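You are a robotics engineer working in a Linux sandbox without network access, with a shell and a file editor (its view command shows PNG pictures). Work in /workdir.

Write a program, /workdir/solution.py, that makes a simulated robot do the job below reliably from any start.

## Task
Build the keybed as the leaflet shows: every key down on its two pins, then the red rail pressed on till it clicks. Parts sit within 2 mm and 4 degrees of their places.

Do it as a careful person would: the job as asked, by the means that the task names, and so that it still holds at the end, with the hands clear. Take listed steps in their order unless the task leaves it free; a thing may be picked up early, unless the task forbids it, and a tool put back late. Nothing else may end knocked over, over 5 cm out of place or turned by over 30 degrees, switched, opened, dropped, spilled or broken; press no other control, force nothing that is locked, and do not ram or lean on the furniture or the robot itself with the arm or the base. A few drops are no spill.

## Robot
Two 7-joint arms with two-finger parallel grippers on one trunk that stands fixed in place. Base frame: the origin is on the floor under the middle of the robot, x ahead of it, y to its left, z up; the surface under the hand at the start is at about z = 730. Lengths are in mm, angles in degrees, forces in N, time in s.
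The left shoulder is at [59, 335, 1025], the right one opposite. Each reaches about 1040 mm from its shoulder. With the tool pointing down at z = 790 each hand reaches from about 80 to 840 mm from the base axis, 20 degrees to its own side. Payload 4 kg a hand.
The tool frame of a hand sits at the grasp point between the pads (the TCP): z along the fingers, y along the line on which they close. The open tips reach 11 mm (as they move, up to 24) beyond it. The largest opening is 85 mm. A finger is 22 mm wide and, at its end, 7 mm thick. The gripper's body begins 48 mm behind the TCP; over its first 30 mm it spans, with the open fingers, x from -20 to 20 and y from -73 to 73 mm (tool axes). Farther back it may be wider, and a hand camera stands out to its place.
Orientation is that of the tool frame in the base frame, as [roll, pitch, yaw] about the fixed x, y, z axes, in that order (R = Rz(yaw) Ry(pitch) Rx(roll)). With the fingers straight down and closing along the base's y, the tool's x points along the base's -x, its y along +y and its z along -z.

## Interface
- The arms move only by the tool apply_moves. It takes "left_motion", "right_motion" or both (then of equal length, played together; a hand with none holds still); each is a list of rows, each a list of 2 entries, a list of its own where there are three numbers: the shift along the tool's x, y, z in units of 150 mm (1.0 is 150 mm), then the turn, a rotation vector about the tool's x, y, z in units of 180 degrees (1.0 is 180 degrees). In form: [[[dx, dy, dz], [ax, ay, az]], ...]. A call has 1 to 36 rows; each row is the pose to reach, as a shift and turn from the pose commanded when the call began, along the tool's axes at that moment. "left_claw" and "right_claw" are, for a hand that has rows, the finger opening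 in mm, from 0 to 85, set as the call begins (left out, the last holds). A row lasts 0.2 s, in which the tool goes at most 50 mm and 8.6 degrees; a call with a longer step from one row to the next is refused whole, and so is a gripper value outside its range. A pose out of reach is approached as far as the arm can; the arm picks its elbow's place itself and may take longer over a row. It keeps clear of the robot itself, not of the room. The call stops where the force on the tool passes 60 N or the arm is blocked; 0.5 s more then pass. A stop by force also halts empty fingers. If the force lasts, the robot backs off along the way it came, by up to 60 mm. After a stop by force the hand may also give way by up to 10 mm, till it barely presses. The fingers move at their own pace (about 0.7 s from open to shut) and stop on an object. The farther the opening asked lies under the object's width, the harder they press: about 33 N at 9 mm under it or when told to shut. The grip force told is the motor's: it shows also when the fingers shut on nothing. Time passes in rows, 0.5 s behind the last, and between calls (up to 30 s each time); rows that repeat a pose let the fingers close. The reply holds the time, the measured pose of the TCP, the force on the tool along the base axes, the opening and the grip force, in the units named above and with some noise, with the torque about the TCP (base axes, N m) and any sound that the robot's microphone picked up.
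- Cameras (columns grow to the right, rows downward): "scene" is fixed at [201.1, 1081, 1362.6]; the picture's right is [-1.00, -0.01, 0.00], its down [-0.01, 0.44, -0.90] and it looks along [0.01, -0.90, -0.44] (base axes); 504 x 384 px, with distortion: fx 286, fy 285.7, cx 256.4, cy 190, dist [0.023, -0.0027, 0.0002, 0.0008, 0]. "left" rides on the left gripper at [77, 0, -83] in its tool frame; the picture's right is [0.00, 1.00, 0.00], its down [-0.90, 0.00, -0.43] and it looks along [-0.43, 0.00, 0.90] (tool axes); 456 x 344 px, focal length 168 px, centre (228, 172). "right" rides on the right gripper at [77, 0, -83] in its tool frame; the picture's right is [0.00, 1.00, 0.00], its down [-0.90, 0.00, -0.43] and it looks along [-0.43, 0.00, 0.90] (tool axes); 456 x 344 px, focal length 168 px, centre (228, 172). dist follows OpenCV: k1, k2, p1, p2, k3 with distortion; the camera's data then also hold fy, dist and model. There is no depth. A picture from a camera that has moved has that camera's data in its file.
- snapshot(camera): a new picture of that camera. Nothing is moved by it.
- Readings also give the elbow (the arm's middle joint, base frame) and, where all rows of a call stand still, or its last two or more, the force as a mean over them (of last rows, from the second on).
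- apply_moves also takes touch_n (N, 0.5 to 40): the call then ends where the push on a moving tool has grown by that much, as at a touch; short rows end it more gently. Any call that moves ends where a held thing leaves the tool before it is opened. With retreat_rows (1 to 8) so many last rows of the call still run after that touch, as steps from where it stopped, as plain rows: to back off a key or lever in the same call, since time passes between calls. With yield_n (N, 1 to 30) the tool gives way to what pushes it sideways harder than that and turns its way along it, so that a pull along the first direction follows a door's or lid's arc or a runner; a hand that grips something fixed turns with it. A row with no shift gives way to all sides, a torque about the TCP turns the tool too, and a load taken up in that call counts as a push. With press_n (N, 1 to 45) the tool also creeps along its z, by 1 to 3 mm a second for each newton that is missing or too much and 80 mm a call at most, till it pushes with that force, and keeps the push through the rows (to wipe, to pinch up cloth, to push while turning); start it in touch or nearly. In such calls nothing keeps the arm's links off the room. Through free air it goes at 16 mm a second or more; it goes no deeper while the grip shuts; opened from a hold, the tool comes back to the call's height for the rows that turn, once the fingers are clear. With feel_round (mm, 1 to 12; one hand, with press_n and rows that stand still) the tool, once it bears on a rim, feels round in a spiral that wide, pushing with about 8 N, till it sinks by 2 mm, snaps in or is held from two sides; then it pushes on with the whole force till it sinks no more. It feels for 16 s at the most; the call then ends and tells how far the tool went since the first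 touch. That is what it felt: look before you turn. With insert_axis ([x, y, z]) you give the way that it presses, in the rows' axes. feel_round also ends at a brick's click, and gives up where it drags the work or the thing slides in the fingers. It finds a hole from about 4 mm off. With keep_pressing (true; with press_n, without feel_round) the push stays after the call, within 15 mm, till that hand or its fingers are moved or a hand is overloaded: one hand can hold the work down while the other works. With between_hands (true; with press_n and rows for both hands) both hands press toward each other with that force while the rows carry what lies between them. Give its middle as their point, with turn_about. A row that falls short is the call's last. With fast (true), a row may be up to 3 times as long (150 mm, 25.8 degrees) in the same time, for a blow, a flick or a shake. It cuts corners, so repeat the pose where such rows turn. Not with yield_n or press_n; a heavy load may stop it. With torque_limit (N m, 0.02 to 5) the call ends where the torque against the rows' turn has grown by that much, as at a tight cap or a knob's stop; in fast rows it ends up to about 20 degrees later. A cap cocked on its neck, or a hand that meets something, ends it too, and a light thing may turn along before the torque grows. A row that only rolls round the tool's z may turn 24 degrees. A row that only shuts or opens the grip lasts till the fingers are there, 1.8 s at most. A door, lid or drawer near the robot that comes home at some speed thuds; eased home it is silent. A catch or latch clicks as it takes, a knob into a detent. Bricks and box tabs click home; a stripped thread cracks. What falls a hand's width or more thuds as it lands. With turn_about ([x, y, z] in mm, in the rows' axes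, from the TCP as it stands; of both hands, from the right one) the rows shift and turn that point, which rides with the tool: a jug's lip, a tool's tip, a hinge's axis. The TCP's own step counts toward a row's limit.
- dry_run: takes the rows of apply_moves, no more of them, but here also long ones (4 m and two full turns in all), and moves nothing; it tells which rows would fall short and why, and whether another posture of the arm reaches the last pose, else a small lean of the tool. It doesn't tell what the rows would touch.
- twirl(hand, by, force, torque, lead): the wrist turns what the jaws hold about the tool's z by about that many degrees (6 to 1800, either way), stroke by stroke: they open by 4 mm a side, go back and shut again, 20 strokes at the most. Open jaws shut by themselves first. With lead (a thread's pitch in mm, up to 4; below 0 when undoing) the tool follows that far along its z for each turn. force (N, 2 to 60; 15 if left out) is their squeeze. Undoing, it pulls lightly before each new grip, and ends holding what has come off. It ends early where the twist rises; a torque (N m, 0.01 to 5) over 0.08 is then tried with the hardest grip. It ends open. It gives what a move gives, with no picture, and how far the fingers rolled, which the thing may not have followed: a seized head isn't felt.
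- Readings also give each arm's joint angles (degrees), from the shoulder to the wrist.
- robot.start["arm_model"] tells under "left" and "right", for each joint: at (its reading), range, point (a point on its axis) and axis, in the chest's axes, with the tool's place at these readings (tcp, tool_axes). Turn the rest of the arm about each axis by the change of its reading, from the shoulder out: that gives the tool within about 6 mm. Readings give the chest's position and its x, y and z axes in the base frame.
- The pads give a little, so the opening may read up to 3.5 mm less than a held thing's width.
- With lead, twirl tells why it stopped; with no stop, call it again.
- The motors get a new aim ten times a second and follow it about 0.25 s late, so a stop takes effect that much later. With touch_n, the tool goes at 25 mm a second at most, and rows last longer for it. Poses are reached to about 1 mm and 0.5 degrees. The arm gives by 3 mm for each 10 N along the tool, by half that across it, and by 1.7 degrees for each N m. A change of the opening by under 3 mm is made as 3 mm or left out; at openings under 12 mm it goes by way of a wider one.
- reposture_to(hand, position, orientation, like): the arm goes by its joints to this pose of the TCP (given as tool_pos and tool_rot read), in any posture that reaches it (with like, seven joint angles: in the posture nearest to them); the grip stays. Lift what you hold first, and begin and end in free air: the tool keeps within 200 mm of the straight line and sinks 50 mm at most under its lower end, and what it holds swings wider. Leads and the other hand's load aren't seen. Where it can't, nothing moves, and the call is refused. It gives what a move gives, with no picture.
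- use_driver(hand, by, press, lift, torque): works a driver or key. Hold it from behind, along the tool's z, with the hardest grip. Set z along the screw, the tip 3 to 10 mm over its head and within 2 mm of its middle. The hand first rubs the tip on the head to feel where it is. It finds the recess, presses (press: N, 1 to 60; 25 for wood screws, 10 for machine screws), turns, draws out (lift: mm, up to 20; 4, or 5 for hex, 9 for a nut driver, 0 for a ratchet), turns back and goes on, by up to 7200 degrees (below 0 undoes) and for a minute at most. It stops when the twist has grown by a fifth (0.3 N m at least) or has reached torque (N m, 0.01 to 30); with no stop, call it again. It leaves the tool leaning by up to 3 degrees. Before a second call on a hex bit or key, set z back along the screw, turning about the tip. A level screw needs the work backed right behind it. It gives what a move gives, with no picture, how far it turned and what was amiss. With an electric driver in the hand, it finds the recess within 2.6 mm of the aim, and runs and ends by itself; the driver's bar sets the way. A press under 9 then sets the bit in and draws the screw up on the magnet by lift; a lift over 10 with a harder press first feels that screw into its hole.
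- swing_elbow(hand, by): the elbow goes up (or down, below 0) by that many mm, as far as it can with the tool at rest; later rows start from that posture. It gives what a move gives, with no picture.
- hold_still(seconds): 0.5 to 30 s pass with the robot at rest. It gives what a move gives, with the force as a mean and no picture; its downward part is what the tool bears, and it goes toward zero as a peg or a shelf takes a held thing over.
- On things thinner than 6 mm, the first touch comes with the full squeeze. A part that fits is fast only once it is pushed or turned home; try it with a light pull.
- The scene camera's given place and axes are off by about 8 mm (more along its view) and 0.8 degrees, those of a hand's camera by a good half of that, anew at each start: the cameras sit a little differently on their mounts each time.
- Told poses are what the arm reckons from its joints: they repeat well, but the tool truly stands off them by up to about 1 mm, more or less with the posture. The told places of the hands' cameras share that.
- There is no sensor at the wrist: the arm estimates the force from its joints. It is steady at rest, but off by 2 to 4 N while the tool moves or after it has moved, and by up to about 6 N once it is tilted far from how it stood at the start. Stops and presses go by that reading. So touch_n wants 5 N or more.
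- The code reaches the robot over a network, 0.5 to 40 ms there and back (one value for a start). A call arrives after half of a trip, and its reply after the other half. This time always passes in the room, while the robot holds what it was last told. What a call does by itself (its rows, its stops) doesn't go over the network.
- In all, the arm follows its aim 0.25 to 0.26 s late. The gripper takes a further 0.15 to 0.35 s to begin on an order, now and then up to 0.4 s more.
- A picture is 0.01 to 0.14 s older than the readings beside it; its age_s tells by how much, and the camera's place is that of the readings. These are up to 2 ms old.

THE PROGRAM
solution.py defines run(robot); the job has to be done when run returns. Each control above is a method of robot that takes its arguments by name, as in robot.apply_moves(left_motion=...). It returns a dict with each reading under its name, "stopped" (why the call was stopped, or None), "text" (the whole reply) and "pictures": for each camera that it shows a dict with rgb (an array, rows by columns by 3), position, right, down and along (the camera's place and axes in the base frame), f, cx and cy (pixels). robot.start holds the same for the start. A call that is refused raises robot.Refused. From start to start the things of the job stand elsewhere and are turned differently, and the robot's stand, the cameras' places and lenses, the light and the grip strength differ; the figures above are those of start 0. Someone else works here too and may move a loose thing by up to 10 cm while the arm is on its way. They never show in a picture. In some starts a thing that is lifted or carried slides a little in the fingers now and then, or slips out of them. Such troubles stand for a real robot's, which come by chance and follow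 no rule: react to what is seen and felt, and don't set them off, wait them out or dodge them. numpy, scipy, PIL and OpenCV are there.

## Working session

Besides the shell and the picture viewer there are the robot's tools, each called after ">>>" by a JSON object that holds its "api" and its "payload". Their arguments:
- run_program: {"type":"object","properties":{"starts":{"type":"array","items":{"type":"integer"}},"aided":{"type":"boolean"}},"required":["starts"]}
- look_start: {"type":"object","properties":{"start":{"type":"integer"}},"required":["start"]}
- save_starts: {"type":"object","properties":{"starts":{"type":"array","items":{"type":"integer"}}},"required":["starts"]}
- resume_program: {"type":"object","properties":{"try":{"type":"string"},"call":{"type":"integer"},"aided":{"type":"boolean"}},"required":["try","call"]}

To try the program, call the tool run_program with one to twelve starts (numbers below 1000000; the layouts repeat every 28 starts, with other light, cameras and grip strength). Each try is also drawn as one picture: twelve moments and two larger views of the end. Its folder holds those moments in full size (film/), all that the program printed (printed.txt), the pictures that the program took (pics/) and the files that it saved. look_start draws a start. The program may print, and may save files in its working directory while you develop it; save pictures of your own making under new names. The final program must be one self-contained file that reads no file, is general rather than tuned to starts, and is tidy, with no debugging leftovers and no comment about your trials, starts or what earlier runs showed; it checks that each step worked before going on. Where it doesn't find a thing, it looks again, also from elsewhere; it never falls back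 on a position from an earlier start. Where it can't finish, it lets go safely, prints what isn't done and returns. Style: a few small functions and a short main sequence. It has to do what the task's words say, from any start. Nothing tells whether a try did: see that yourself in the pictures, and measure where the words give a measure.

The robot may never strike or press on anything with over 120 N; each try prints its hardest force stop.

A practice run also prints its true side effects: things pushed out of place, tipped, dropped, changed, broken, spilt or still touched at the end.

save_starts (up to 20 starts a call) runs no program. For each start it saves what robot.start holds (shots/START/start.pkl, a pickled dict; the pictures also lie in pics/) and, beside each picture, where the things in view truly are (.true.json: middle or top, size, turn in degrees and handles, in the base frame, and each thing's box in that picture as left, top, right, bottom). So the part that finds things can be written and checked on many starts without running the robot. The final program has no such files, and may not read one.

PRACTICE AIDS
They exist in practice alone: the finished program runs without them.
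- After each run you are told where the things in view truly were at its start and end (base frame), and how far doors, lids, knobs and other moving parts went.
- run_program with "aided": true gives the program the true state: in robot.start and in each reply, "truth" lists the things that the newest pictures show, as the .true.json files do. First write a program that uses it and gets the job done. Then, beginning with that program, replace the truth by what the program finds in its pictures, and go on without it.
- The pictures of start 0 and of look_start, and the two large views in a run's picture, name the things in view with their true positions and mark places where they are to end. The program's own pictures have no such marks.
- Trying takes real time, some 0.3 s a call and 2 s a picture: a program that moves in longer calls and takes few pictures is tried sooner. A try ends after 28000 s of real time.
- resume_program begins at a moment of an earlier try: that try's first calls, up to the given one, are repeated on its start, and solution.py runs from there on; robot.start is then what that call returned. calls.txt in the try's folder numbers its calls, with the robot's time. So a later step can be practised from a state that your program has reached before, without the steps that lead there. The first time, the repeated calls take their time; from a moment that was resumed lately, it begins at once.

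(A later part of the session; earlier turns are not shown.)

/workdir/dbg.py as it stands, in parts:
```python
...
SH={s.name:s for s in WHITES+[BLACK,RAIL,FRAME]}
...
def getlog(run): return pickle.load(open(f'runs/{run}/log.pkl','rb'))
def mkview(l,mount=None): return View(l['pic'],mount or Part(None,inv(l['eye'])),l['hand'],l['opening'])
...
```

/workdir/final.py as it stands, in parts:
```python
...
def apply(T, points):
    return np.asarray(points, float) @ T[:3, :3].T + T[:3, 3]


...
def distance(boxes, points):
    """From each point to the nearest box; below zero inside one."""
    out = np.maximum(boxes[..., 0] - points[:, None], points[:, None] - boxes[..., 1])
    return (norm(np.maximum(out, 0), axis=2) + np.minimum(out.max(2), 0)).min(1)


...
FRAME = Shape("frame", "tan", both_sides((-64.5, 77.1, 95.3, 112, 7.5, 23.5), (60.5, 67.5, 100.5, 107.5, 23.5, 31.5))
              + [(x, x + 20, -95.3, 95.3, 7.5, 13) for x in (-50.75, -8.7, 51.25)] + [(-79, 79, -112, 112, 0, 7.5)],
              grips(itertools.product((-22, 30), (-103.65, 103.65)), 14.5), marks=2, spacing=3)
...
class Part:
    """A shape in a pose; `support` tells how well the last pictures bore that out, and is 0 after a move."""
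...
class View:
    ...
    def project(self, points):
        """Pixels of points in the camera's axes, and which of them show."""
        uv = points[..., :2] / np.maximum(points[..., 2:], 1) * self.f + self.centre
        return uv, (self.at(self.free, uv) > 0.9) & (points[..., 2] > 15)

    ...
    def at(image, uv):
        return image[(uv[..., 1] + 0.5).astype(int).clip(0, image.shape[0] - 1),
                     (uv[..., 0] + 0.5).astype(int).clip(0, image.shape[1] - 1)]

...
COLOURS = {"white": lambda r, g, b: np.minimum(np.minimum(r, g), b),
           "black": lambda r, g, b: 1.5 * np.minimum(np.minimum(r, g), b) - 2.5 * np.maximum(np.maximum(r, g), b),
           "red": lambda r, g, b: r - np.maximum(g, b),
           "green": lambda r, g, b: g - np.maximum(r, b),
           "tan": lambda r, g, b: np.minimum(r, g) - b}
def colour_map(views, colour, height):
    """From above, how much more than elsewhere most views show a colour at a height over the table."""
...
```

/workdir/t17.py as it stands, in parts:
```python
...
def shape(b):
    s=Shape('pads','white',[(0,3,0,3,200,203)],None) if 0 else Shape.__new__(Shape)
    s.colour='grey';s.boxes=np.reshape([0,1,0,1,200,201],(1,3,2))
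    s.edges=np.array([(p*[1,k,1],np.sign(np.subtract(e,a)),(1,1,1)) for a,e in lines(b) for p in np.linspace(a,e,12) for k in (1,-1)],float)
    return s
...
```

View /workdir/v/a.png

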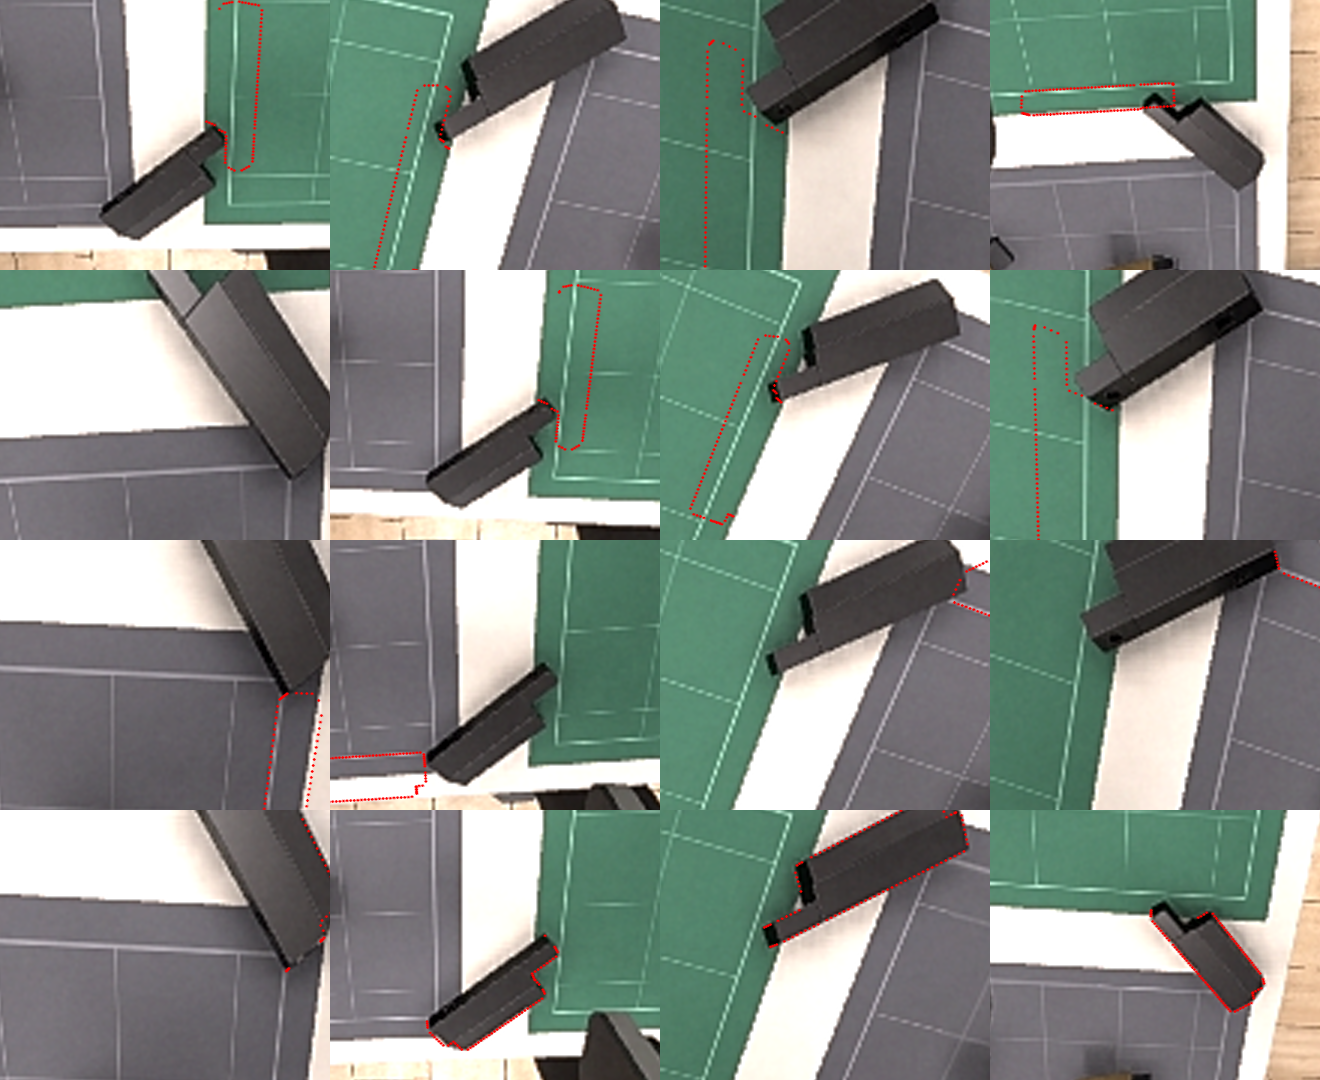

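```bash
cd /workdir && cat t24.py | head -30; cat > t34.py <<'E'
from dbg import *
def green(part,views):
    pts=apply(part.pose,[(x,*box[1:].mean(1)) for box in part.shape.boxes for x in np.linspace(*box[0],9)]);out=[]
    for v in views:
        seen=apply(inv(v.camera),pts);uv,shown=v.project(seen);shown&=norm(seen,axis=1)<450
        out+=list(COLOURS['green'](*np.log(v.at(v.image,uv[shown])+12).T))
    return np.array(out)
for f in sorted(glob.glob('runs/032_*/log.pkl')+glob.glob('runs/02[45]_*/log.pkl')):
    L=getlog(f.split('/')[1]);s=[l['after'] for l in L if 'after' in l][0];m={k:Part(None,v) for k,v in s['mounts'].items()}
    V=[mkview(l,m[l['side']]) for l in L[:20]];P=[Part(SH[p[0]],p[2]) for p in s['loose']]
    g={c:np.concatenate([green(p,V) for p in P if p.shape.colour==c]) for c in('black','white')}
    cm=colour_map(V,'green',0);c=s['mat'][:,0].mean(0)
    pts=np.array([(x,y,730) for x in np.arange(-100,101,20)+c[0] for y in np.arange(-250,251,20)+c[1]]);o=[]
    pts=pts[[all(distance(p.shape.boxes,apply(inv(p.pose),[q]))[0]>25 for p in P+[Part(FRAME,s['frame'][1])]) for q in pts]]
    for v in V:
        seen=apply(inv(v.camera),pts);uv,shown=v.project(seen);shown&=norm(seen,axis=1)<450;o+=list(COLOURS['green'](*np.log(v.at(v.image,uv[shown])+12).T))
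    print(f[9:17],*(np.percentile(x,[50,90]).round(2) for x in g.values()),np.percentile(o,[15,50]).round(2),end=' | ')
E
python3 t34.py
```

```text
from dbg import *
class Rob: pass
def bench_of(s):
    r=Rob();r.start=pickle.load(open(f'shots/{s}/start.pkl','rb'))
    b=Bench(r);P=true_parts(G,truth(s));b.frame=[p for p in P if p.shape is FRAME][0];b.loose=[p for p in P if p.shape is not FRAME]
    V=[View(r.start['pictures'][a.side],a.mount,a.hand,85) for a in b.arms]
    b.mat=find_mat(V+V);b.wall=max(b.mat[:,0,0].max()-10,*(apply(p.pose,p.shape.footprint)[:,0].max() for p in b.parts))
    return b
if __name__=='__main__':
  for s in range(int(sys.argv[1]),28,2):
    b=bench_of(s);t=time.time();sw,bl=frame_shift(b)
    f0=b.frame.pose
    if sw: b.frame.pose=sw[-1].pose
    C=[]
    for sh,seat in LEAFLET:
        ps=[p for p in b.loose if p.shape is sh]
        c,p=min(((best_carry(b,Part(sh,p.pose) if 0 else p,(b.frame.pose@seat)[None],sh.grips)[0],p) for p in ps),key=lambda x:x[0])
        if c>=2:
            pl,pr=free_places(b,p,[]);g=np.vstack([sh.grips@pose(z=-FINGER)@pose(roll=r)@pose(z=FINGER) for r in (0,7,-7,14,-14)])
            C.append((sh.name[:2],round(float(best_carry(b,p,pl,g,pr[:,None])[0]),1)))
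        b.loose.remove(p);b.frame.shape=carrying(b.frame.shape,sh,seat)
    print(s,sw and (sw[-1].pose-f0)[:2,3].round().tolist(),len(bl),C,f'{time.time()-t:.0f}s',flush=True)
start106 [-0.04  0.08] [-0.07 -0.01] [-0.05  0.16] | start136 [-0.02  0.15] [-0.03 -0.  ] [0.2  0.23] | start59/ [-0.   0.1] [-0.06 -0.01] [0.16 0.17] | start67/ [-0.02  0.12] [-0.04 -0.02] [-0.05  0.18] | start76/ [-0.   0.1] [-0.04  0.  ] [0.15 0.2 ] | start82/ [-0.03  0.06] [-0.04 -0.01] [0.11 0.12] | start90/ [-0.06  0.13] [-0.07 -0.06] [0.2  0.22] | start97/ [-0.03  0.06] [-0.02 -0.  ] [0.1  0.11] | start101 [-0.04  0.06] [-0.05 -0.03] [-0.05  0.17] | start102 [-0.1   0.09] [-0.01  0.  ] [0.18 0.24] | start107 [-0.05  0.14] [-0.05 -0.03] [0.22 0.24] | start109 [-0.   0.1] [-0.01  0.01] [0.17 0.18] | start111 [-0.01  0.13] [-0.06  0.  ] [0.13 0.17] | start84/ [-0.06  0.  ] [-0.03 -0.02] [-0.02  0.09] | start88/ [-0.04  0.09] [-0.01  0.01] [0.15 0.16] | start93/ [-0.03  0.1 ] [-0.02 -0.01] [0.18 0.2 ] | start94/ [-0.03  0.11] [-0.06 -0.04] [-0.05  0.16] | start96/ [-0.02  0.11] [-0.01  0.  ] [0.17 0.18] | start98/ [-0.02  0.08] [-0.01 -0.  ] [0.11 0.13] | start99/ [-0.01  0.12] [-0.04 -0.02] [-0.1   0.18] | start308 [-0.03  0.09] [-0.06 -0.04] [0.17 0.19] | start310 [-0.03  0.12] [-0.03 -0.01] [0.18 0.2 ] | start311 [-0.07  0.  ] [-0.03 -0.01] [-0.06  0.07] | start312 [-0.01  0.08] [-0.03 -0.02] [0.16 0.18] | start317 [-0.03  0.11] [-0.    0.01] [0.14 0.16] | start318 [-0.05  0.12] [-0.05 -0.01] [0.18 0.19] | start320 [-0.07  0.12] [-0.08 -0.06] [0.2  0.21] | start322 [-0.05  0.13] [-0.07 -0.01] [-0.06  0.22] | start329 [-0.02  0.06] [-0.03 -0.01] [0.15 0.17] | start330 [-0.03  0.11] [-0.09 -0.03] [0.19 0.22] | start332 [-0.    0.15] [-0.02 -0.  ] [0.19 0.2 ] | start334 [-0.03  0.11] [-0.05 -0.03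] [0.16 0.17] | 
```

```bash
cd /workdir && ls && wc -l src/*.py && cat build.sh && grep -n "def hunt" -A70 src/c_vision.py
```

```text
a.txt
a0.txt
a1.txt
build.sh
cases
cases.py
cs.py
dbg.py
ed.py
exp
final.py
fitframe.py
fitkeys.py
framefit.pkl
geo.py
harness.py
keyfit.pkl
lay.py
lg.sh
lib0.py
m283.png
m283b.png
mk283.py
mkres.py
mont.py
old
ortho.py
pads.pkl
pics
rect.py
rect2.py
rh.sh
runs
shots
solution.py
src
start0
stats.py
summ.py
t1.py
t10.py
t11.py
t12.py
t13.py
t14.py
t15.py
t16.py
t17.py
t18.py
t19.py
t2.py
t20.py
t21.py
t22.py
t23.py
t24.py
t25.py
t26.py
t27.py
t28.py
t29.py
t3.py
t30.py
t31.py
t32.py
t33.py
t34.py
t35.py
t36.py
t37.py
t4.py
t5.py
t6.py
t7.py
t8.py
t9.py
up.py
v
   49 src/a_base.py
  149 src/b_shapes.py
  347 src/c_vision.py
   39 src/collect.py
  143 src/d_arm.py
  188 src/e_plan.py
  307 src/f_job.py
    1 src/stub.py
   53 src/y_drop.py
   44 src/y_drop1.py
  127 src/z_debug.py
 1447 total
cd /workdir
cat src/a_base.py src/b_shapes.py src/c_vision.py src/d_arm.py src/e_plan.py src/f_job.py > final.py
if [ "$1" = final ]; then cp final.py solution.py; else cat final.py src/z_debug.py > solution.py; fi
python -c "import ast;ast.parse(open('solution.py').read())"
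321:def hunt(lost, within, mat, views, others):
322-    """Looks for a part round where it last was, whichever way up it lies and whatever it lies on."""
323-    def doubt(part):
324-        return part.support * (norm((part.pose - lost.pose)[:2, 3]) / 4000 - 1 - 0.08 * part.on_table)
325-
326-    tries = [Part(lost.shape, place) for place in (lost.pose, level(lost.pose), raised(level(lost.pose), 13))]
327-    for shape, rest in itertools.product(ways_up(lost.shape), (0, 12, 25)):
328-        clear = (guess for guess in guesses([shape], views, rest, lost.pose[:2, 3], within + shape.radius)
329-                 if overlap(guess, others) < 0.5 and cv2.pointPolygonTest(mat, tuple(guess.pose[:2, 3]), True) > 8)
330-        tries += itertools.islice(clear, 3 if rest else 5)
331-    found = [jolt(part, views, others, (1, 0.4)) for part in tries] + search([lost.shape.upright], views, others)
332-    for part, shape, yaw in itertools.product(sorted(found, key=doubt)[:2], ways_up(lost.shape), (0, 180)):
333-        turned = Part(shape, part.pose @ part.shape.middle @ pose(yaw=yaw) @ inv(shape.middle))
334-        found.append(jolt(turned, views, others, (1, 0.4, 0.2)))
335-    best = min((settle(part, views, others) for part in sorted(found, key=doubt)[:4]), key=doubt)
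336-    return by_holes(best, views) if lost.shape.upright is RAIL else best
337-
338-
339-def calibrate(views):
340-    """Finds how the cameras sit on the hands: by the open fingers, then by the empty frame and the bright parts."""
341-    mounts, found = dict.fromkeys((view.mount for view in views), MOUNTED), []
342-    for mount in mounts:
343-        find_pads([view for view in views if view.mount is mount])
344-    for wanted in ([FRAME], [RAIL], WHITES):
345-        found += search(wanted, views, found)
346-        fit({**dict.fromkeys(found, LYING), **mounts}, views, found, (4, 3, 2, 2))
347-    fit({**dict.fromkeys(found, LYING), **mounts}, views, found)
```

```bash
cd /workdir && cat t33.py; cat dbg.py
```

```text
from dbg import *
L=getlog('032_start334');S=[i for i,l in enumerate(L) if 'after' in l];print(S)
ims=[]
for i in S[1:5]:
    V=[mkview(l) for l in L[i:i+20]];p=[Part(toppled(BLACK,q[1]%360),q[2]) for q in L[i]['after']['loose'] if q[0]=='black key' and q[2][0,3]<600][0]
    tgt=np.array([430,235,735.])
    best=sorted(range(20),key=lambda k:norm(V[k].camera[:3,3]-tgt)+1000*(not V[k].project(apply(inv(V[k].camera),[tgt]))[1][0]))[:4]
    for k in best:
        u,w=V[k].project(apply(inv(V[k].camera),[tgt]))[0][0].astype(int);u=np.clip(u,55,400);w=np.clip(w,45,298)
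        ims.append(crop(L[i+k],V[k],[p],3,(u-55,u+55,w-45,w+45),gain=1.8))
mont(ims,'v/a.png',4)
from harness import *
import os
G=load('a_base','b_shapes','c_vision','d_arm','e_plan','f_job');globals().update(G)
SH={s.name:s for s in WHITES+[BLACK,RAIL,FRAME]}
_FR=[FRAME]
def frame_shape(nb):
    while len(_FR[-1].boxes)<nb: 
        sh,seat=LEAFLET[len(_FR)-1];_FR.append(carrying(_FR[-1],sh,seat))
    return [f for f in _FR if len(f.boxes)==nb][0]
def getlog(run): return pickle.load(open(f'runs/{run}/log.pkl','rb'))
def mkview(l,mount=None): return View(l['pic'],mount or Part(None,inv(l['eye'])),l['hand'],l['opening'])
def survey_views(L,first=0,n=20):
    M={}
    for l in L[first:first+n]: M.setdefault(l['side'],Part(None,inv(l['eye'])))
    return [mkview(l,M[l['side']]) for l in L[first:first+n]],M
def mkpart(f,key='pose'):
    return Part(frame_shape(len(f['boxes'])) if f['name']=='frame' else SH[f['name']],f[key])
def crop(l,v,parts,s=4,box=None,dots=True,gain=1.3):
    im=cv2.resize(np.clip(l['pic']['rgb']*gain,0,255).astype('u1')[...,::-1],None,fx=s,fy=s,interpolation=cv2.INTER_CUBIC)
    if dots:
      for p,c in zip(parts,[(0,0,255),(0,255,255),(255,0,255)]):
        for u,w in outline(v,p,parts)[2]: cv2.circle(im,(int(((u+.5)*s-.5)*16),int(((w+.5)*s-.5)*16)),12,c,-1,cv2.LINE_AA,4)
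    x0,x1,y0,y1=box or (0,456,0,344)
    return im[y0*s:y1*s,x0*s:x1*s].copy()
if __name__=='__main__':
    L=getlog(sys.argv[1]);ims=[];s=int(sys.argv[2]);box=eval(sys.argv[3])
    for n in sys.argv[4:]:
        l=L[abs(int(n))];v=mkview(l);im=crop(l,v,[mkpart(f) for f in l['fits']],s,box,int(n)>0)
        cv2.putText(im,n,(4,16),0,.6,(0,255,0),2);ims.append(im)
    mont(ims,'v/a.png',max(1,min(len(ims),1500//ims[0].shape[1])))
```

```bash
cd /workdir && cat src/a_base.py src/b_shapes.py src/c_vision.py
```

```text
"""Builds the keybed: the white keys, then the black ones, each down on its pins, then the rail till it clicks.

The hands' cameras survey the mat, and box models of the parts are fitted to the edges in the pictures. Each part is
seen again before it is gripped, and the frame before a part is lowered onto it. After a mishap the mat is surveyed
anew. Lengths are in mm and angles in degrees; a pose is a 4 x 4 matrix, in the base frame unless said otherwise."""
import contextlib
import functools
import itertools
from collections import Counter

import cv2
import numpy as np
from numpy.linalg import inv, norm
from scipy.optimize import linear_sum_assignment
from scipy.spatial import cKDTree
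from scipy.spatial.transform import Rotation

TABLE = 730.0                       # height of the work surface
FINGER = 24.1                       # how far the shut fingertips reach beyond the TCP
TOOL = np.diag([-1.0, 1, -1, 1])    # the tool frame in the hand's axes


def pose(x=0, y=0, z=0, yaw=0, lean=0, roll=0):
    T = np.eye(4)
    T[:3, :3] = Rotation.from_euler("ZYX", [yaw, -lean, roll], degrees=True).as_matrix()
    T[:3, 3] = x, y, z
    return T


def coords(T):
    """The six arguments of pose() that give T."""
    return np.r_[T[:3, 3], Rotation.from_matrix(T[:3, :3]).as_euler("ZYX", degrees=True) * [1, -1, 1]]


def apply(T, points):
    return np.asarray(points, float) @ T[:3, :3].T + T[:3, 3]


def raised(T, by):
    return pose(z=by) @ T


def level(T):
    """The pose laid flat on the table."""
    return pose(*T[:2, 3], TABLE, coords(T)[3])


def wrap(angle):
    return (angle + 180) % 360 - 180


# ---------------------------------------------------------------- shapes
# A shape is a list of boxes (x0, x1, y0, y1, z0, z1) in mm: x from front to back, y to the left, z up.

def both_sides(*boxes):
    return [side for x0, x1, y0, y1, z0, z1 in boxes
            for side in ((x0, x1, y0, y1, z0, z1), (x0, x1, -y1, -y0, z0, z1))]


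def white_key(offset, width):
    """The boxes of a white key whose tail is so wide and so far off its middle."""
    y0, y1 = offset - width / 2, offset + width / 2
    return [(-20, 47.5, y0, y1, 0, 17), (-67.5, -20, -11.15, 11.15, 0, 17), (47.5, 67.5, y0, y1, 0, 10)]


def gripper(opening):
    """The boxes of the fingers, their links and the palm, in the hand's axes."""
    pad, tip = opening / 2, -24 + 13 * (opening / 85) ** 2.5
    return np.reshape(both_sides((-12, 12, pad - 0.5, pad + 9, tip - 1, tip + 42),
                                 (-10, 10, pad, pad + 16, tip + 10, 50),
                                 (-20, 20, pad + 1, pad + 36, tip + 34, 90), (-20, 20, 0, 80, 50, 100)), (-1, 3, 2))


def fingertips(hand):
    """The height of the nearly shut fingers' lowest corner."""
    return apply(hand, [(-11, 0, -FINGER), (11, 0, -FINGER)])[:, 2].min()


def grips(places, height):
    """Hand poses in a part's axes, with the fingertips at these places and down to this height."""
    return np.array([pose(x, y, height + 11 * np.sin(np.radians(abs(lean))), yaw, lean) @ pose(z=FINGER)
                     for x, y in places for yaw in (0, 180) for lean in range(-30, 31, 5)])


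def outer_edges(boxes, spacing):
    """Points along a shape's outer edges: the point, the edge's direction and the way into the shape."""
    found = []
    for box, axis, inward in itertools.product(boxes, range(3), itertools.product((1, -1), repeat=2)):
        along, inward = np.eye(3)[axis], np.insert(inward, axis, 0)
        middle = box.mean(1) - inward * np.ptp(box, axis=1) / 2
        count = int((np.ptp(box[axis]) - 2) / spacing)
        line = middle + np.outer(np.arange(count) - (count - 1) / 2, spacing * along)
        filled = sum(distance(boxes, line + np.insert(nudge, axis, 0)) < 0
                     for nudge in itertools.product((-0.05, 0.05), repeat=2))
        found += [(point, along, inward) for point in line[filled == 1]]
    return np.array(found)


def distance(boxes, points):
    """From each point to the nearest box; below zero inside one."""
    out = np.maximum(boxes[..., 0] - points[:, None], points[:, None] - boxes[..., 1])
    return (norm(np.maximum(out, 0), axis=2) + np.minimum(out.max(2), 0)).min(1)


def hidden(boxes, points, eye):
    """Which of the points have a box between them and the eye."""
    ray = eye - points + 1e-9
    t0, t1 = ((boxes[..., i] + inset - points[:, None]) / ray[:, None] for i, inset in enumerate((0.03, -0.03)))
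    enter, leave = np.minimum(t0, t1).max(2), np.maximum(t0, t1).min(2)
    return ((leave > enter) & (leave > 0) & (enter < 1)).any(1)


class Shape:
    """The first box is the one that is gripped; the first `marks` boxes show the colour that is looked for.

    The part is let go at the height `release` over its seat, and pressed at the `spot`."""

    def __init__(self, name, colour, boxes, grips, release=0.0, marks=3, spacing=2.0):
        self.name, self.colour, self.grips, self.release = name, colour, grips, release
        self.upright, self.turn = self, pose()
        self.boxes = np.reshape(boxes, (-1, 3, 2)).astype(float)
        self.marks = self.boxes[:marks]
        self.edges = outer_edges(self.boxes, spacing)
        self.edges = self.edges[self.edges[:, 0, 2] > {"white": 9, "tan": 9}.get(colour, 0)]
        if colour == "white":
            self.edges = self.edges[self.edges[:, 2, 2] < 0]
        grid = np.mgrid[-114:115:3, -114:115:3, 5:6].reshape(3, -1).T
        self.footprint = np.vstack([grid[distance(self.boxes, grid) < 0], self.edges[:, 0]])
        self.radius, self.top = norm(self.footprint[:, :2], axis=1).max(), self.boxes[0, 2, 1]
        self.waist = self.boxes[self.boxes[:, 0].prod(1) < 0]
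        self.spot = pose(0, (self.waist[:, 1].min() + self.waist[:, 1].max()) / 2, self.waist[:, 2].max())
        self.width = np.ptp(self.boxes[0, 1])
        self.middle = pose(*(self.boxes[..., 0].min(0) + self.boxes[..., 1].max(0)) / 2)


TAILS = {"C3": (4.7, 12.9), "D": (0, 12.9), "E": (-4.7, 12.9), "F": (5.04, 12.23),
         "G": (1.68, 12.23), "A": (-1.68, 12.23), "B": (-5.04, 12.23), "C4": (0, 22.3)}
WHITES = [Shape(name + " key", "white", white_key(*tail),
                grips([(x, tail[0]) for x in (0, 14, 28)], 11.2 if name in ("F", "C4") else 7), release=6.5)
          for name, tail in TAILS.items()]
BLACK = Shape("black key", "black",
              [(-37.4, 22, -4.75, 4.75, 17, 28), (-43, 23, -5.95, 5.95, 0.7, 17), (23, 43, -5.95, 5.95, 0.7, 10)],
              grips([(-5, 0), (-20, 0), (10, 0)], 18.2), release=2)
RAIL = Shape("rail", "red", [(-112, 112, -12, 12, 0.9, 18)], grips([(24, 0)], 8), release=2)
FRAME = Shape("frame", "tan", both_sides((-64.5, 77.1, 95.3, 112, 7.5, 23.5), (60.5, 67.5, 100.5, 107.5, 23.5, 31.5))
              + [(x, x + 20, -95.3, 95.3, 7.5, 13) for x in (-50.75, -8.7, 51.25)] + [(-79, 79, -112, 112, 0, 7.5)],
              grips(itertools.product((-22, 30), (-103.65, 103.65)), 14.5), marks=2, spacing=3)
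PADS = Shape("open fingers", "grey", both_sides((-10, 10, 45, 48, -5, 25)), None)
PADS.edges = np.array([(point * [1, side, 1], np.sign(np.subtract(end, start)), (1, 1, 1)) for start, end in (
    ((-8, 42.5, -10.2), (8, 42.5, -10.2)), ((10.4, 42.5, -6), (10.4, 42.5, 22)), ((-11, 44.07, -6), (-11, 44.07, 22)),
    ((-11, 49.36, 6), (-11, 49.36, 22)), ((-11, 45, 26.7), (-11, 48.5, 26.7)))
    for point in np.linspace(start, end, 12) for side in (1, -1)])
# The shapes in the order of assembly, each with its seat in the frame's axes.
LEAFLET = ([(key, pose(3.2, 23.5 * (3.5 - i), 13)) for i, key in enumerate(WHITES)]
           + [(BLACK, pose(27.7, y, 13)) for y in (72.85, 44.65, 3.36, -23.5, -50.36)]
           + [(RAIL, pose(64, 0, 23.5, 90))])


def moved_boxes(T, boxes):
    return np.sort(apply(T, boxes.transpose(0, 2, 1)), axis=1).transpose(0, 2, 1)


def carrying(frame, shape, seat):
    """The frame's shape with one more part on it."""
    return Shape(frame.name, frame.colour, np.vstack([frame.boxes, moved_boxes(seat, shape.boxes)]), frame.grips,
                 marks=2, spacing=3)


@functools.cache
def toppled(shape, roll):
    """A shape as it lies when it has rolled over by this angle."""
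    if roll == 0:
        return shape
    turn = pose(roll=roll)
    turn[2, 3] = -moved_boxes(turn, shape.boxes)[:, 2].min()
    rolled = Shape(shape.name, shape.colour, moved_boxes(turn, shape.boxes), None)
    rolled.grips = grips([(x, rolled.spot[1, 3]) for x in (shape.boxes[0, 0] + [11, -11]).clip(-30, 30)], 3)
    rolled.upright, rolled.turn, rolled.width = shape, turn, np.ptp(rolled.waist[:, 1])
    return rolled


def ways_up(shape):
    return [toppled(shape.upright, roll) for roll in (0, 90, 180, 270)]


class Part:
    """A shape in a pose; `support` tells how well the last pictures bore that out, and is 0 after a move."""

    def __init__(self, shape, place):
        self.shape, self.pose, self.support = shape, place, 0

    @property
    def on_table(self):
        return abs(self.pose[2, 3] - TABLE) < 2 and self.pose[2, 2] > 0.999

    @property
    def ready(self):
        return self.on_table and self.shape is self.shape.upright


# ---------------------------------------------------------------- seeing

def twist(x):
    """Poses from shifts and rotation vectors."""
    T = np.tile(np.eye(4), x.shape[:-1] + (1, 1))
    T[..., :3, :3], T[..., :3, 3] = Rotation.from_rotvec(x[..., 3:], degrees=True).as_matrix(), x[..., :3]
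    return T


class View:
    """A picture from a hand's camera. The mount's pose is that of the hand in the camera's axes."""

    def __init__(self, picture, mount, hand, opening):
        self.picture, self.mount, self.hand, self.opening = picture, mount, hand, opening
        self.image = cv2.GaussianBlur(picture["rgb"].astype("f4"), (0, 0), 0.5)
        soft = cv2.GaussianBlur(self.image, (0, 0), 0.8)
        self.slope = np.stack(np.gradient(soft, axis=(1, 0)), axis=3) / (2 + 0.06 * soft.mean(2))[..., None, None]
        self.f, self.centre = picture["f"], np.array([picture["cx"], picture["cy"]]) - 0.5

    @property
    def camera(self):
        return self.hand @ inv(self.mount.pose)

    def free(self):
        """1 in the pixels that the gripper does not cover."""
        (height, width), eye = self.image.shape[:2], inv(self.mount.pose)
        pixels = np.dstack(np.meshgrid(np.arange(0.5, width, 2), np.arange(0.5, height, 2))).reshape(-1, 2)
        rays = apply(eye, 300 * np.c_[(pixels - self.centre) / self.f, np.ones(len(pixels))])
        covered = hidden(gripper(self.opening), rays, eye[:3, 3]).reshape(height // 2, -1)
        return np.pad(cv2.resize(1 - covered.astype("f4"), (width, height))[3:-3, 3:-3], 3)

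    def project(self, points):
        """Pixels of points in the camera's axes, and which of them show."""
        uv = points[..., :2] / np.maximum(points[..., 2:], 1) * self.f + self.centre
        return uv, (self.at(self.free, uv) > 0.9) & (points[..., 2] > 15)

    @staticmethod
    def at(image, uv):
        return image[(uv[..., 1] + 0.5).astype(int).clip(0, image.shape[0] - 1),
                     (uv[..., 0] + 0.5).astype(int).clip(0, image.shape[1] - 1)]

    def edges(self, uv, normal, reach, rise):
        """For each pixel, the offset along its normal to the likeliest edge, and a weight for that edge.

        With rise, only edges count where it gets brighter that way."""
        steps = np.arange(-reach - 1.5, reach + 1.51, 0.5)
        beside = (normal[:, ::-1] * [1, -1])[:, None] * np.array([[-1], [0], [1]])
        grid = (uv[:, None] + normal[:, None] * steps[:, None])[:, :, None] + beside[:, None]
        profile = cv2.remap(self.image, grid.reshape(len(uv), -1, 2).astype("f4"), None, cv2.INTER_CUBIC,
                            borderMode=cv2.BORDER_REPLICATE).reshape(len(uv), -1, 3, 3).mean(2)
        change, steps = profile[:, 2:] - profile[:, :-2], steps[2:-2]
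        slope = norm(change, axis=2) * (rise * change.sum(2) >= 0)
        before, at, after = slope[:, :-2], slope[:, 1:-1], slope[:, 2:]
        peak = at * (at >= before) * (at >= after)
        best = np.arange(len(uv)), (peak * np.exp(-0.85 * (steps / reach) ** 2)).argmax(1)
        finer = 0.25 * (before - after) / np.minimum(before - 2 * at + after, -1e-6)
        grain = 2 + 0.06 * profile.mean((1, 2))
        return steps[best[1]] + finer[best].clip(-0.25, 0.25), peak[best] / (peak[best] + grain)


def outline(view, part, others):
    """The part's edge points that should stand out in a view: in its own axes, their directions, pixels and normals."""
    shape, to_camera = part.shape, inv(view.camera) @ part.pose
    eye = inv(to_camera)[:3, 3]
    uv, shown = view.project(apply(to_camera, shape.edges[:, 0]))
    for other in [part] + [p for p in others if p is not part and norm((p.pose - part.pose)[:3, 3]) < 150]:
        there = inv(other.pose) @ part.pose
        shown[shown] = ~hidden(other.shape.boxes, apply(there, shape.edges[shown, 0]), apply(there, eye))
    uv, (points, along, inward) = uv[shown], shape.edges[shown].transpose(1, 0, 2)
    tangent, inside = (view.project(apply(to_camera, points + 0.1 * d))[0] - uv for d in (along, inward * [1, 1, 0]))
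    tangent /= norm(tangent, axis=1, keepdims=True) + 1e-12
    normal = tangent[:, ::-1] * [-1, 1]
    normal[np.sum(normal * inside, axis=1) < 0] *= -1
    clear = slice(None)
    if shape.colour == "black":
        aside = np.cross(along, points - eye)
        aside *= 0.3 / (norm(aside, axis=1, keepdims=True) + 1e-9)
        clear = ~np.all([hidden(shape.boxes, 2 * (points + s * aside) - eye, eye) for s in (-1, 1)], axis=0)
    elif shape.colour != "white":
        across, lengthwise = (abs(d @ uv.T - np.sum(d * uv, axis=1, keepdims=True)) for d in (normal, tangent))
        clear = ~((across > 0.4) & (across < 2.5) & (lengthwise < 2)).any(1)
    return points[clear], along[clear], uv[clear], normal[clear]


def sightings(part, views, others):
    """The views that show the part well, each with the part's outline in it."""
    for view in views:
        if norm((view.camera - part.pose)[:3, 3]) < 450:
            seen = outline(view, part, others)
            if len(seen[0]) > 15:
                yield view, *seen


def scan(part, views, others, moves):
    """Moves the part by that one of the moves which lays most of its outline on edges."""
    score = np.zeros(len(moves))
    for view, points, along, _, normal in sightings(part, views, others):
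        use = (along[:, 0] == 0) | (np.arange(len(points)) % 2 == 0)
        to_camera = inv(view.camera) @ part.pose @ moves
        uv, shown = view.project(points[use] @ to_camera[:, :3, :3].transpose(0, 2, 1) + to_camera[:, None, :3, 3])
        change = np.einsum("mncd,nd->mnc", view.at(view.slope, uv), normal[use].astype("f4"))
        strength = norm(change, axis=2) * ((change.sum(2) > 0) | (part.shape.colour != "white"))
        score += np.where(shown, strength / (strength + 1.5), 0.2).sum(1)
    part.pose = part.pose @ moves[np.argmax((score + 1) * (1 - 0.002 * norm(moves[:, :3, 3], axis=1)))]


def support(part, views, others=()):
    """The share of the part's outline on which the pictures do show an edge; ends count as much as sides."""
    hits, counts = np.zeros(2), np.array([6.0, 1.5]) * len(views)
    for view, _, along, uv, normal in sightings(part, views, others):
        offset, weight = view.edges(uv, normal, 2, part.shape.colour == "white")
        hits += np.bincount(along[:, 0] == 0, weight * np.exp(-(offset / 0.7) ** 2), 2)
        counts += np.bincount(along[:, 0] == 0, minlength=2)
    return np.mean(hits / counts)


LYING, MOUNTED = (30, 30, 0.05, 0.02, 0.02, 20), (0.01, 0.01, 0.01, 0.6, 0.6, 0.6)
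STENCILS = [WHITES[i] for i in (0, 1, 2, 7)]
NEARBY = np.array([pose(x, y, 0, yaw)
                   for x in np.arange(-20, 21, 2.5) for y in range(-8, 9, 2) for yaw in range(-12, 13, 3)])
IN_PLACE = pose()[None]


def fit(play, views, others, reaches=(2.5, 2, 1.5)):
    """Moves parts (and the cameras' mounts) till the outlines lie on the pictures' edges.

    play tells for each of them how far it may be off: mm along, then degrees about its x, y and z."""
    start = {part: part.pose for part in play}
    slot = {part: slice(6 * i, 6 * i + 6) for i, part in enumerate(play)}
    prior = np.concatenate(list(play.values())) ** -2.0
    x = np.zeros(len(prior))
    for reach in reaches:
        rows = [np.zeros((0, len(x) + 2))]
        for part in (part for part in play if part.shape):
            for view, points, _, uv, normal in sightings(part, views, others):
                offset, weight = view.edges(uv, normal, reach, part.shape.colour == "white")
                to_camera = inv(view.camera) @ part.pose
                seen = apply(to_camera, points)
                pull = view.f / seen[:, 2:] * np.c_[normal, -np.sum(normal * seen[:, :2], axis=1) / seen[:, 2]]
                rows.append(np.c_[np.zeros((len(points), len(x))), offset, weight])
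                for moved, axes in ((part, to_camera), (view.mount, view.mount.pose)):
                    if moved in play:
                        own = pull @ axes[:3, :3]
                        rows[-1][:, slot[moved]] = np.c_[own, np.radians(np.cross(apply(inv(axes), seen), own))]
        rows = np.vstack(rows)
        J, offset, weight, step = rows[:, :-2], rows[:, -2], rows[:, -1], np.zeros(len(x))
        for scale in np.linspace(reach / 2, reach / 5, 6):
            w = (weight / 0.5) ** 2 / (1 + ((offset - J @ step) / scale) ** 2) ** 1.5
            step = np.linalg.solve(J.T @ (J * w[:, None]) + np.diag(prior), J.T @ (w * offset) - prior * x)
        x += step
        for part in play:
            part.pose = start[part] @ twist(x[slot[part]])


def find_pads(views):
    """Corrects the place of a hand's camera by where the open fingers show in its pictures."""
    mount, pads = views[0].mount, Part(PADS, pose())
    steady = np.median([view.picture["rgb"] for view in views], axis=0)
    view = View({**views[0].picture, "rgb": steady}, mount, pose(), 85)
    view.free = np.ones(view.image.shape[:2])
    shifts = np.array([pose(*shift) for shift in itertools.product(np.arange(-18, 19, 1.5), repeat=3)])
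    mount.pose = mount.pose @ refine(pads, [view], [], shifts, (9, 9, 9, 0.01, 0.01, 0.01)).pose


GRID = 2.0
MAP_X, MAP_Y = np.arange(260, 960, GRID), np.arange(-640, 640, GRID)
COLOURS = {"white": lambda r, g, b: np.minimum(np.minimum(r, g), b),
           "black": lambda r, g, b: 1.5 * np.minimum(np.minimum(r, g), b) - 2.5 * np.maximum(np.maximum(r, g), b),
           "red": lambda r, g, b: r - np.maximum(g, b),
           "green": lambda r, g, b: g - np.maximum(r, b),
           "tan": lambda r, g, b: np.minimum(r, g) - b}


def colour_map(views, colour, height):
    """From above, how much more than elsewhere most views show a colour at a height over the table."""
    points = np.dstack(np.meshgrid(MAP_X, MAP_Y, TABLE + height, indexing="ij"))
    layers = []
    for view in views:
        seen = apply(inv(view.camera), points)
        uv, shown = view.project(seen)
        rgb = cv2.remap(view.image, uv.astype("f4"), None, cv2.INTER_LINEAR)
        shown &= norm(seen, axis=2) < 1.8 * (view.camera[2, 3] - TABLE)
        layers.append(np.where(shown, COLOURS[colour](*cv2.split(np.log(rgb + 12))), np.nan))
    count = np.isfinite(layers).sum(0)
    middle = np.take_along_axis(np.sort(layers, axis=0), (count[None] - (colour != "black")) // 2, 0)[0]
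    return np.where(count > 1, middle - np.nanmedian(middle), np.nan)


def slopes(image):
    return np.dstack(np.gradient(cv2.GaussianBlur(image.astype("f4"), (0, 0), 0.8)))


def guesses(shapes, views, rest=0, around=(610, 0), within=640):
    """Parts of these shapes wherever their outline from above matches the colour map, the best first.

    rest is the height over the table at which they lie."""
    colour, rows, columns = shapes[0].colour, abs(MAP_X - around[0]) <= within, abs(MAP_Y - around[1]) <= within
    shown = colour_map(views, colour, rest + (8 if colour == "black" else shapes[0].top))[rows][:, columns].clip(-0.2)
    field = slopes(shown)
    field = np.nan_to_num(np.dstack([field / (norm(field, axis=2, keepdims=True) + 0.03), (2 * shown).clip(0, 1)]))
    span = int(abs(shapes[0].marks[:, :2]).max() * 1.25 / GRID) + 3
    grid = np.mgrid[-span:span + 1, -span:span + 1].transpose(1, 2, 0) * GRID
    best, which = np.zeros(shown.shape, "f4"), np.zeros(shown.shape, int)
    tries = list(itertools.product(shapes, range(0, 360, 4)))
    for i, (shape, yaw) in enumerate(tries):
        points = grid.reshape(-1, 2) @ pose(yaw=yaw)[:2, :2]
        shadow = 2.3 * (colour == "black" and shape is not BLACK)
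        inside = np.clip(0.5 - (distance(shape.marks[:, :2], points) - shadow) / GRID, 0, 1).reshape(grid.shape[:2])
        rim = slopes(inside)
        stencil = np.dstack([rim / norm(rim, axis=2).sum(), inside / inside.sum()])
        dx, dy, filled = (cv2.filter2D(field[..., k], -1, stencil[..., k]) for k in range(3))
        match = (dx + dy) * filled
        which[match > best] = i
        best = np.maximum(best, match)
    peaks = np.argwhere((best == cv2.dilate(best, np.ones((7, 7)))) & (best > 0.05))
    for i, j in sorted(peaks, key=lambda peak: -best[tuple(peak)]):
        shape, yaw = tries[which[i, j]]
        yield Part(shape, pose(MAP_X[rows][i], MAP_Y[columns][j], TABLE + rest, yaw))


def gap(part, other):
    """The room between two parts, seen from above."""
    if norm((part.pose - other.pose)[:2, 3]) > part.shape.radius + other.shape.radius + 30:
        return 30
    points = apply(inv(other.pose) @ part.pose, part.shape.footprint)
    return distance(other.shape.boxes[:, :2], points[:, :2]).min()


def apart(parts, count, taken=()):
    """The first parts that overlap neither each other nor the taken ones."""
    kept = []
    for part in parts:
        if len(kept) == count:
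            break
        if all(gap(part, other) > -1 for other in [*taken, *kept]):
            kept.append(part)
    return kept


def refine(part, views, others, moves=NEARBY, play=LYING):
    """Fits a part to the pictures, first coarsely and then finely."""
    scan(part, views, others, moves)
    fit({part: play}, views, others)
    part.support = support(part, views, others)
    return part


def identify(places, wanted, views, others):
    """Tells which of the wanted shapes lies at which of the places."""
    table = [{kind: refine(Part(kind, place.pose), views, others, IN_PLACE) for kind in set(wanted)}
             for place in places]
    scores = np.reshape([row[shape].support for row in table for shape in wanted], (len(places), len(wanted)))
    return [table[i][wanted[j]] for i, j in zip(*linear_sum_assignment(scores, maximize=True))]


def search(wanted, views, others, least=0.2):
    """Finds parts of the wanted shapes, which are all of one colour and lie upright on the table."""
    stencils = STENCILS if wanted[0] in WHITES else wanted[:1]
    clear = (guess for guess in guesses(stencils, views) if all(gap(guess, other) > -1 for other in others))
    clear = list(itertools.islice(clear, 3 if wanted[0].colour in ("tan", "red") else 25))
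    fitted = [refine(Part(guess.shape, guess.pose @ pose(yaw=yaw)), views, others) for yaw in (0, 180)
              for guess in clear]
    places = apart(sorted(fitted, key=lambda part: -part.support), len(wanted) + 1, others)
    return [part for part in identify(places, wanted, views, others) if part.support > least]


TUMBLED = (8, 8, 8, 15, 8, 8)
JOLTS = np.random.default_rng(0).normal(size=(700, 6)) * [5, 2.5, 6, 16, 8, 2.5]


def overlap(part, others):
    """The share of a part that is sunk in the table or in other parts."""
    points = apply(part.pose, [(x, *box[1:].mean(1)) for box in part.shape.boxes for x in np.linspace(*box[0], 9)])
    return np.mean(np.any([points[:, 2] < TABLE] + [distance(other.shape.boxes, apply(inv(other.pose), points)) < 1
                                                    for other in others], axis=0))


def jolt(part, views, others, shares):
    """Fits a part that may lie tilted and at any height."""
    pivot = pose(0, 0, 0.7 * part.shape.top)
    for share in shares:
        scan(part, views, others, pivot @ twist(share * JOLTS) @ inv(pivot))
    fit({part: TUMBLED}, views, others)
    part.support = support(part, views, others) * (1 - overlap(part, others)) ** 2
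    return part


def settle(part, views, others):
    """The part on whichever side is lowest, and flat on the table if the pictures bear that out."""
    upright = part.pose @ part.shape.turn
    part.shape = max(ways_up(part.shape), key=lambda shape: (upright @ inv(shape.turn))[2, 2])
    part.pose = upright @ inv(part.shape.turn)
    flat = refine(Part(part.shape, level(part.pose)), views, others)
    return flat if flat.support * (1 - overlap(flat, others)) ** 2 > 0.9 * part.support else part


def hollowness(rail, views):
    """How much darker than their rims the places of the rail's holes are; middling if its underside does not show."""
    darkness = []
    for view, x in itertools.product(views, (-104, 104)):
        to_camera = inv(view.camera) @ rail.pose @ rail.shape.turn @ pose(x, 0, 0.9)
        uv, shown = view.project(apply(to_camera, [(0, 0, 0), (0, -8.5, 0), (0, 8.5, 0)]))
        eye, red = inv(to_camera)[:3, 3], view.at(view.image, uv)[:, 0] + 5
        if shown.all() and norm(eye) < min(400, -3.3 * eye[2]):
            darkness.append(1 - red[0] / red[1:].min())
    return np.median(darkness or [0.15])


def by_holes(rail, views):
    """The rail's outline is the same after half a roll; its holes tell which way up it lies."""
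    shapes = ways_up(rail.shape)
    other = shapes[shapes.index(rail.shape) - 2]
    rolled = Part(other, rail.pose @ rail.shape.middle @ inv(other.middle))
    rolled.pose, rolled.support = level(rolled.pose) if rail.on_table else rolled.pose, rail.support
    return max(rail, rolled, key=lambda part: hollowness(part, views))


def hunt(lost, within, mat, views, others):
    """Looks for a part round where it last was, whichever way up it lies and whatever it lies on."""
    def doubt(part):
        return part.support * (norm((part.pose - lost.pose)[:2, 3]) / 4000 - 1 - 0.08 * part.on_table)

    tries = [Part(lost.shape, place) for place in (lost.pose, level(lost.pose), raised(level(lost.pose), 13))]
    for shape, rest in itertools.product(ways_up(lost.shape), (0, 12, 25)):
        clear = (guess for guess in guesses([shape], views, rest, lost.pose[:2, 3], within + shape.radius)
                 if overlap(guess, others) < 0.5 and cv2.pointPolygonTest(mat, tuple(guess.pose[:2, 3]), True) > 8)
        tries += itertools.islice(clear, 3 if rest else 5)
    found = [jolt(part, views, others, (1, 0.4)) for part in tries] + search([lost.shape.upright], views, others)
    for part, shape, yaw in itertools.product(sorted(found, key=doubt)[:2], ways_up(lost.shape), (0, 180)):
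        turned = Part(shape, part.pose @ part.shape.middle @ pose(yaw=yaw) @ inv(shape.middle))
        found.append(jolt(turned, views, others, (1, 0.4, 0.2)))
    best = min((settle(part, views, others) for part in sorted(found, key=doubt)[:4]), key=doubt)
    return by_holes(best, views) if lost.shape.upright is RAIL else best


def calibrate(views):
    """Finds how the cameras sit on the hands: by the open fingers, then by the empty frame and the bright parts."""
    mounts, found = dict.fromkeys((view.mount for view in views), MOUNTED), []
    for mount in mounts:
        find_pads([view for view in views if view.mount is mount])
    for wanted in ([FRAME], [RAIL], WHITES):
        found += search(wanted, views, found)
        fit({**dict.fromkeys(found, LYING), **mounts}, views, found, (4, 3, 2, 2))
    fit({**dict.fromkeys(found, LYING), **mounts}, views, found)
```

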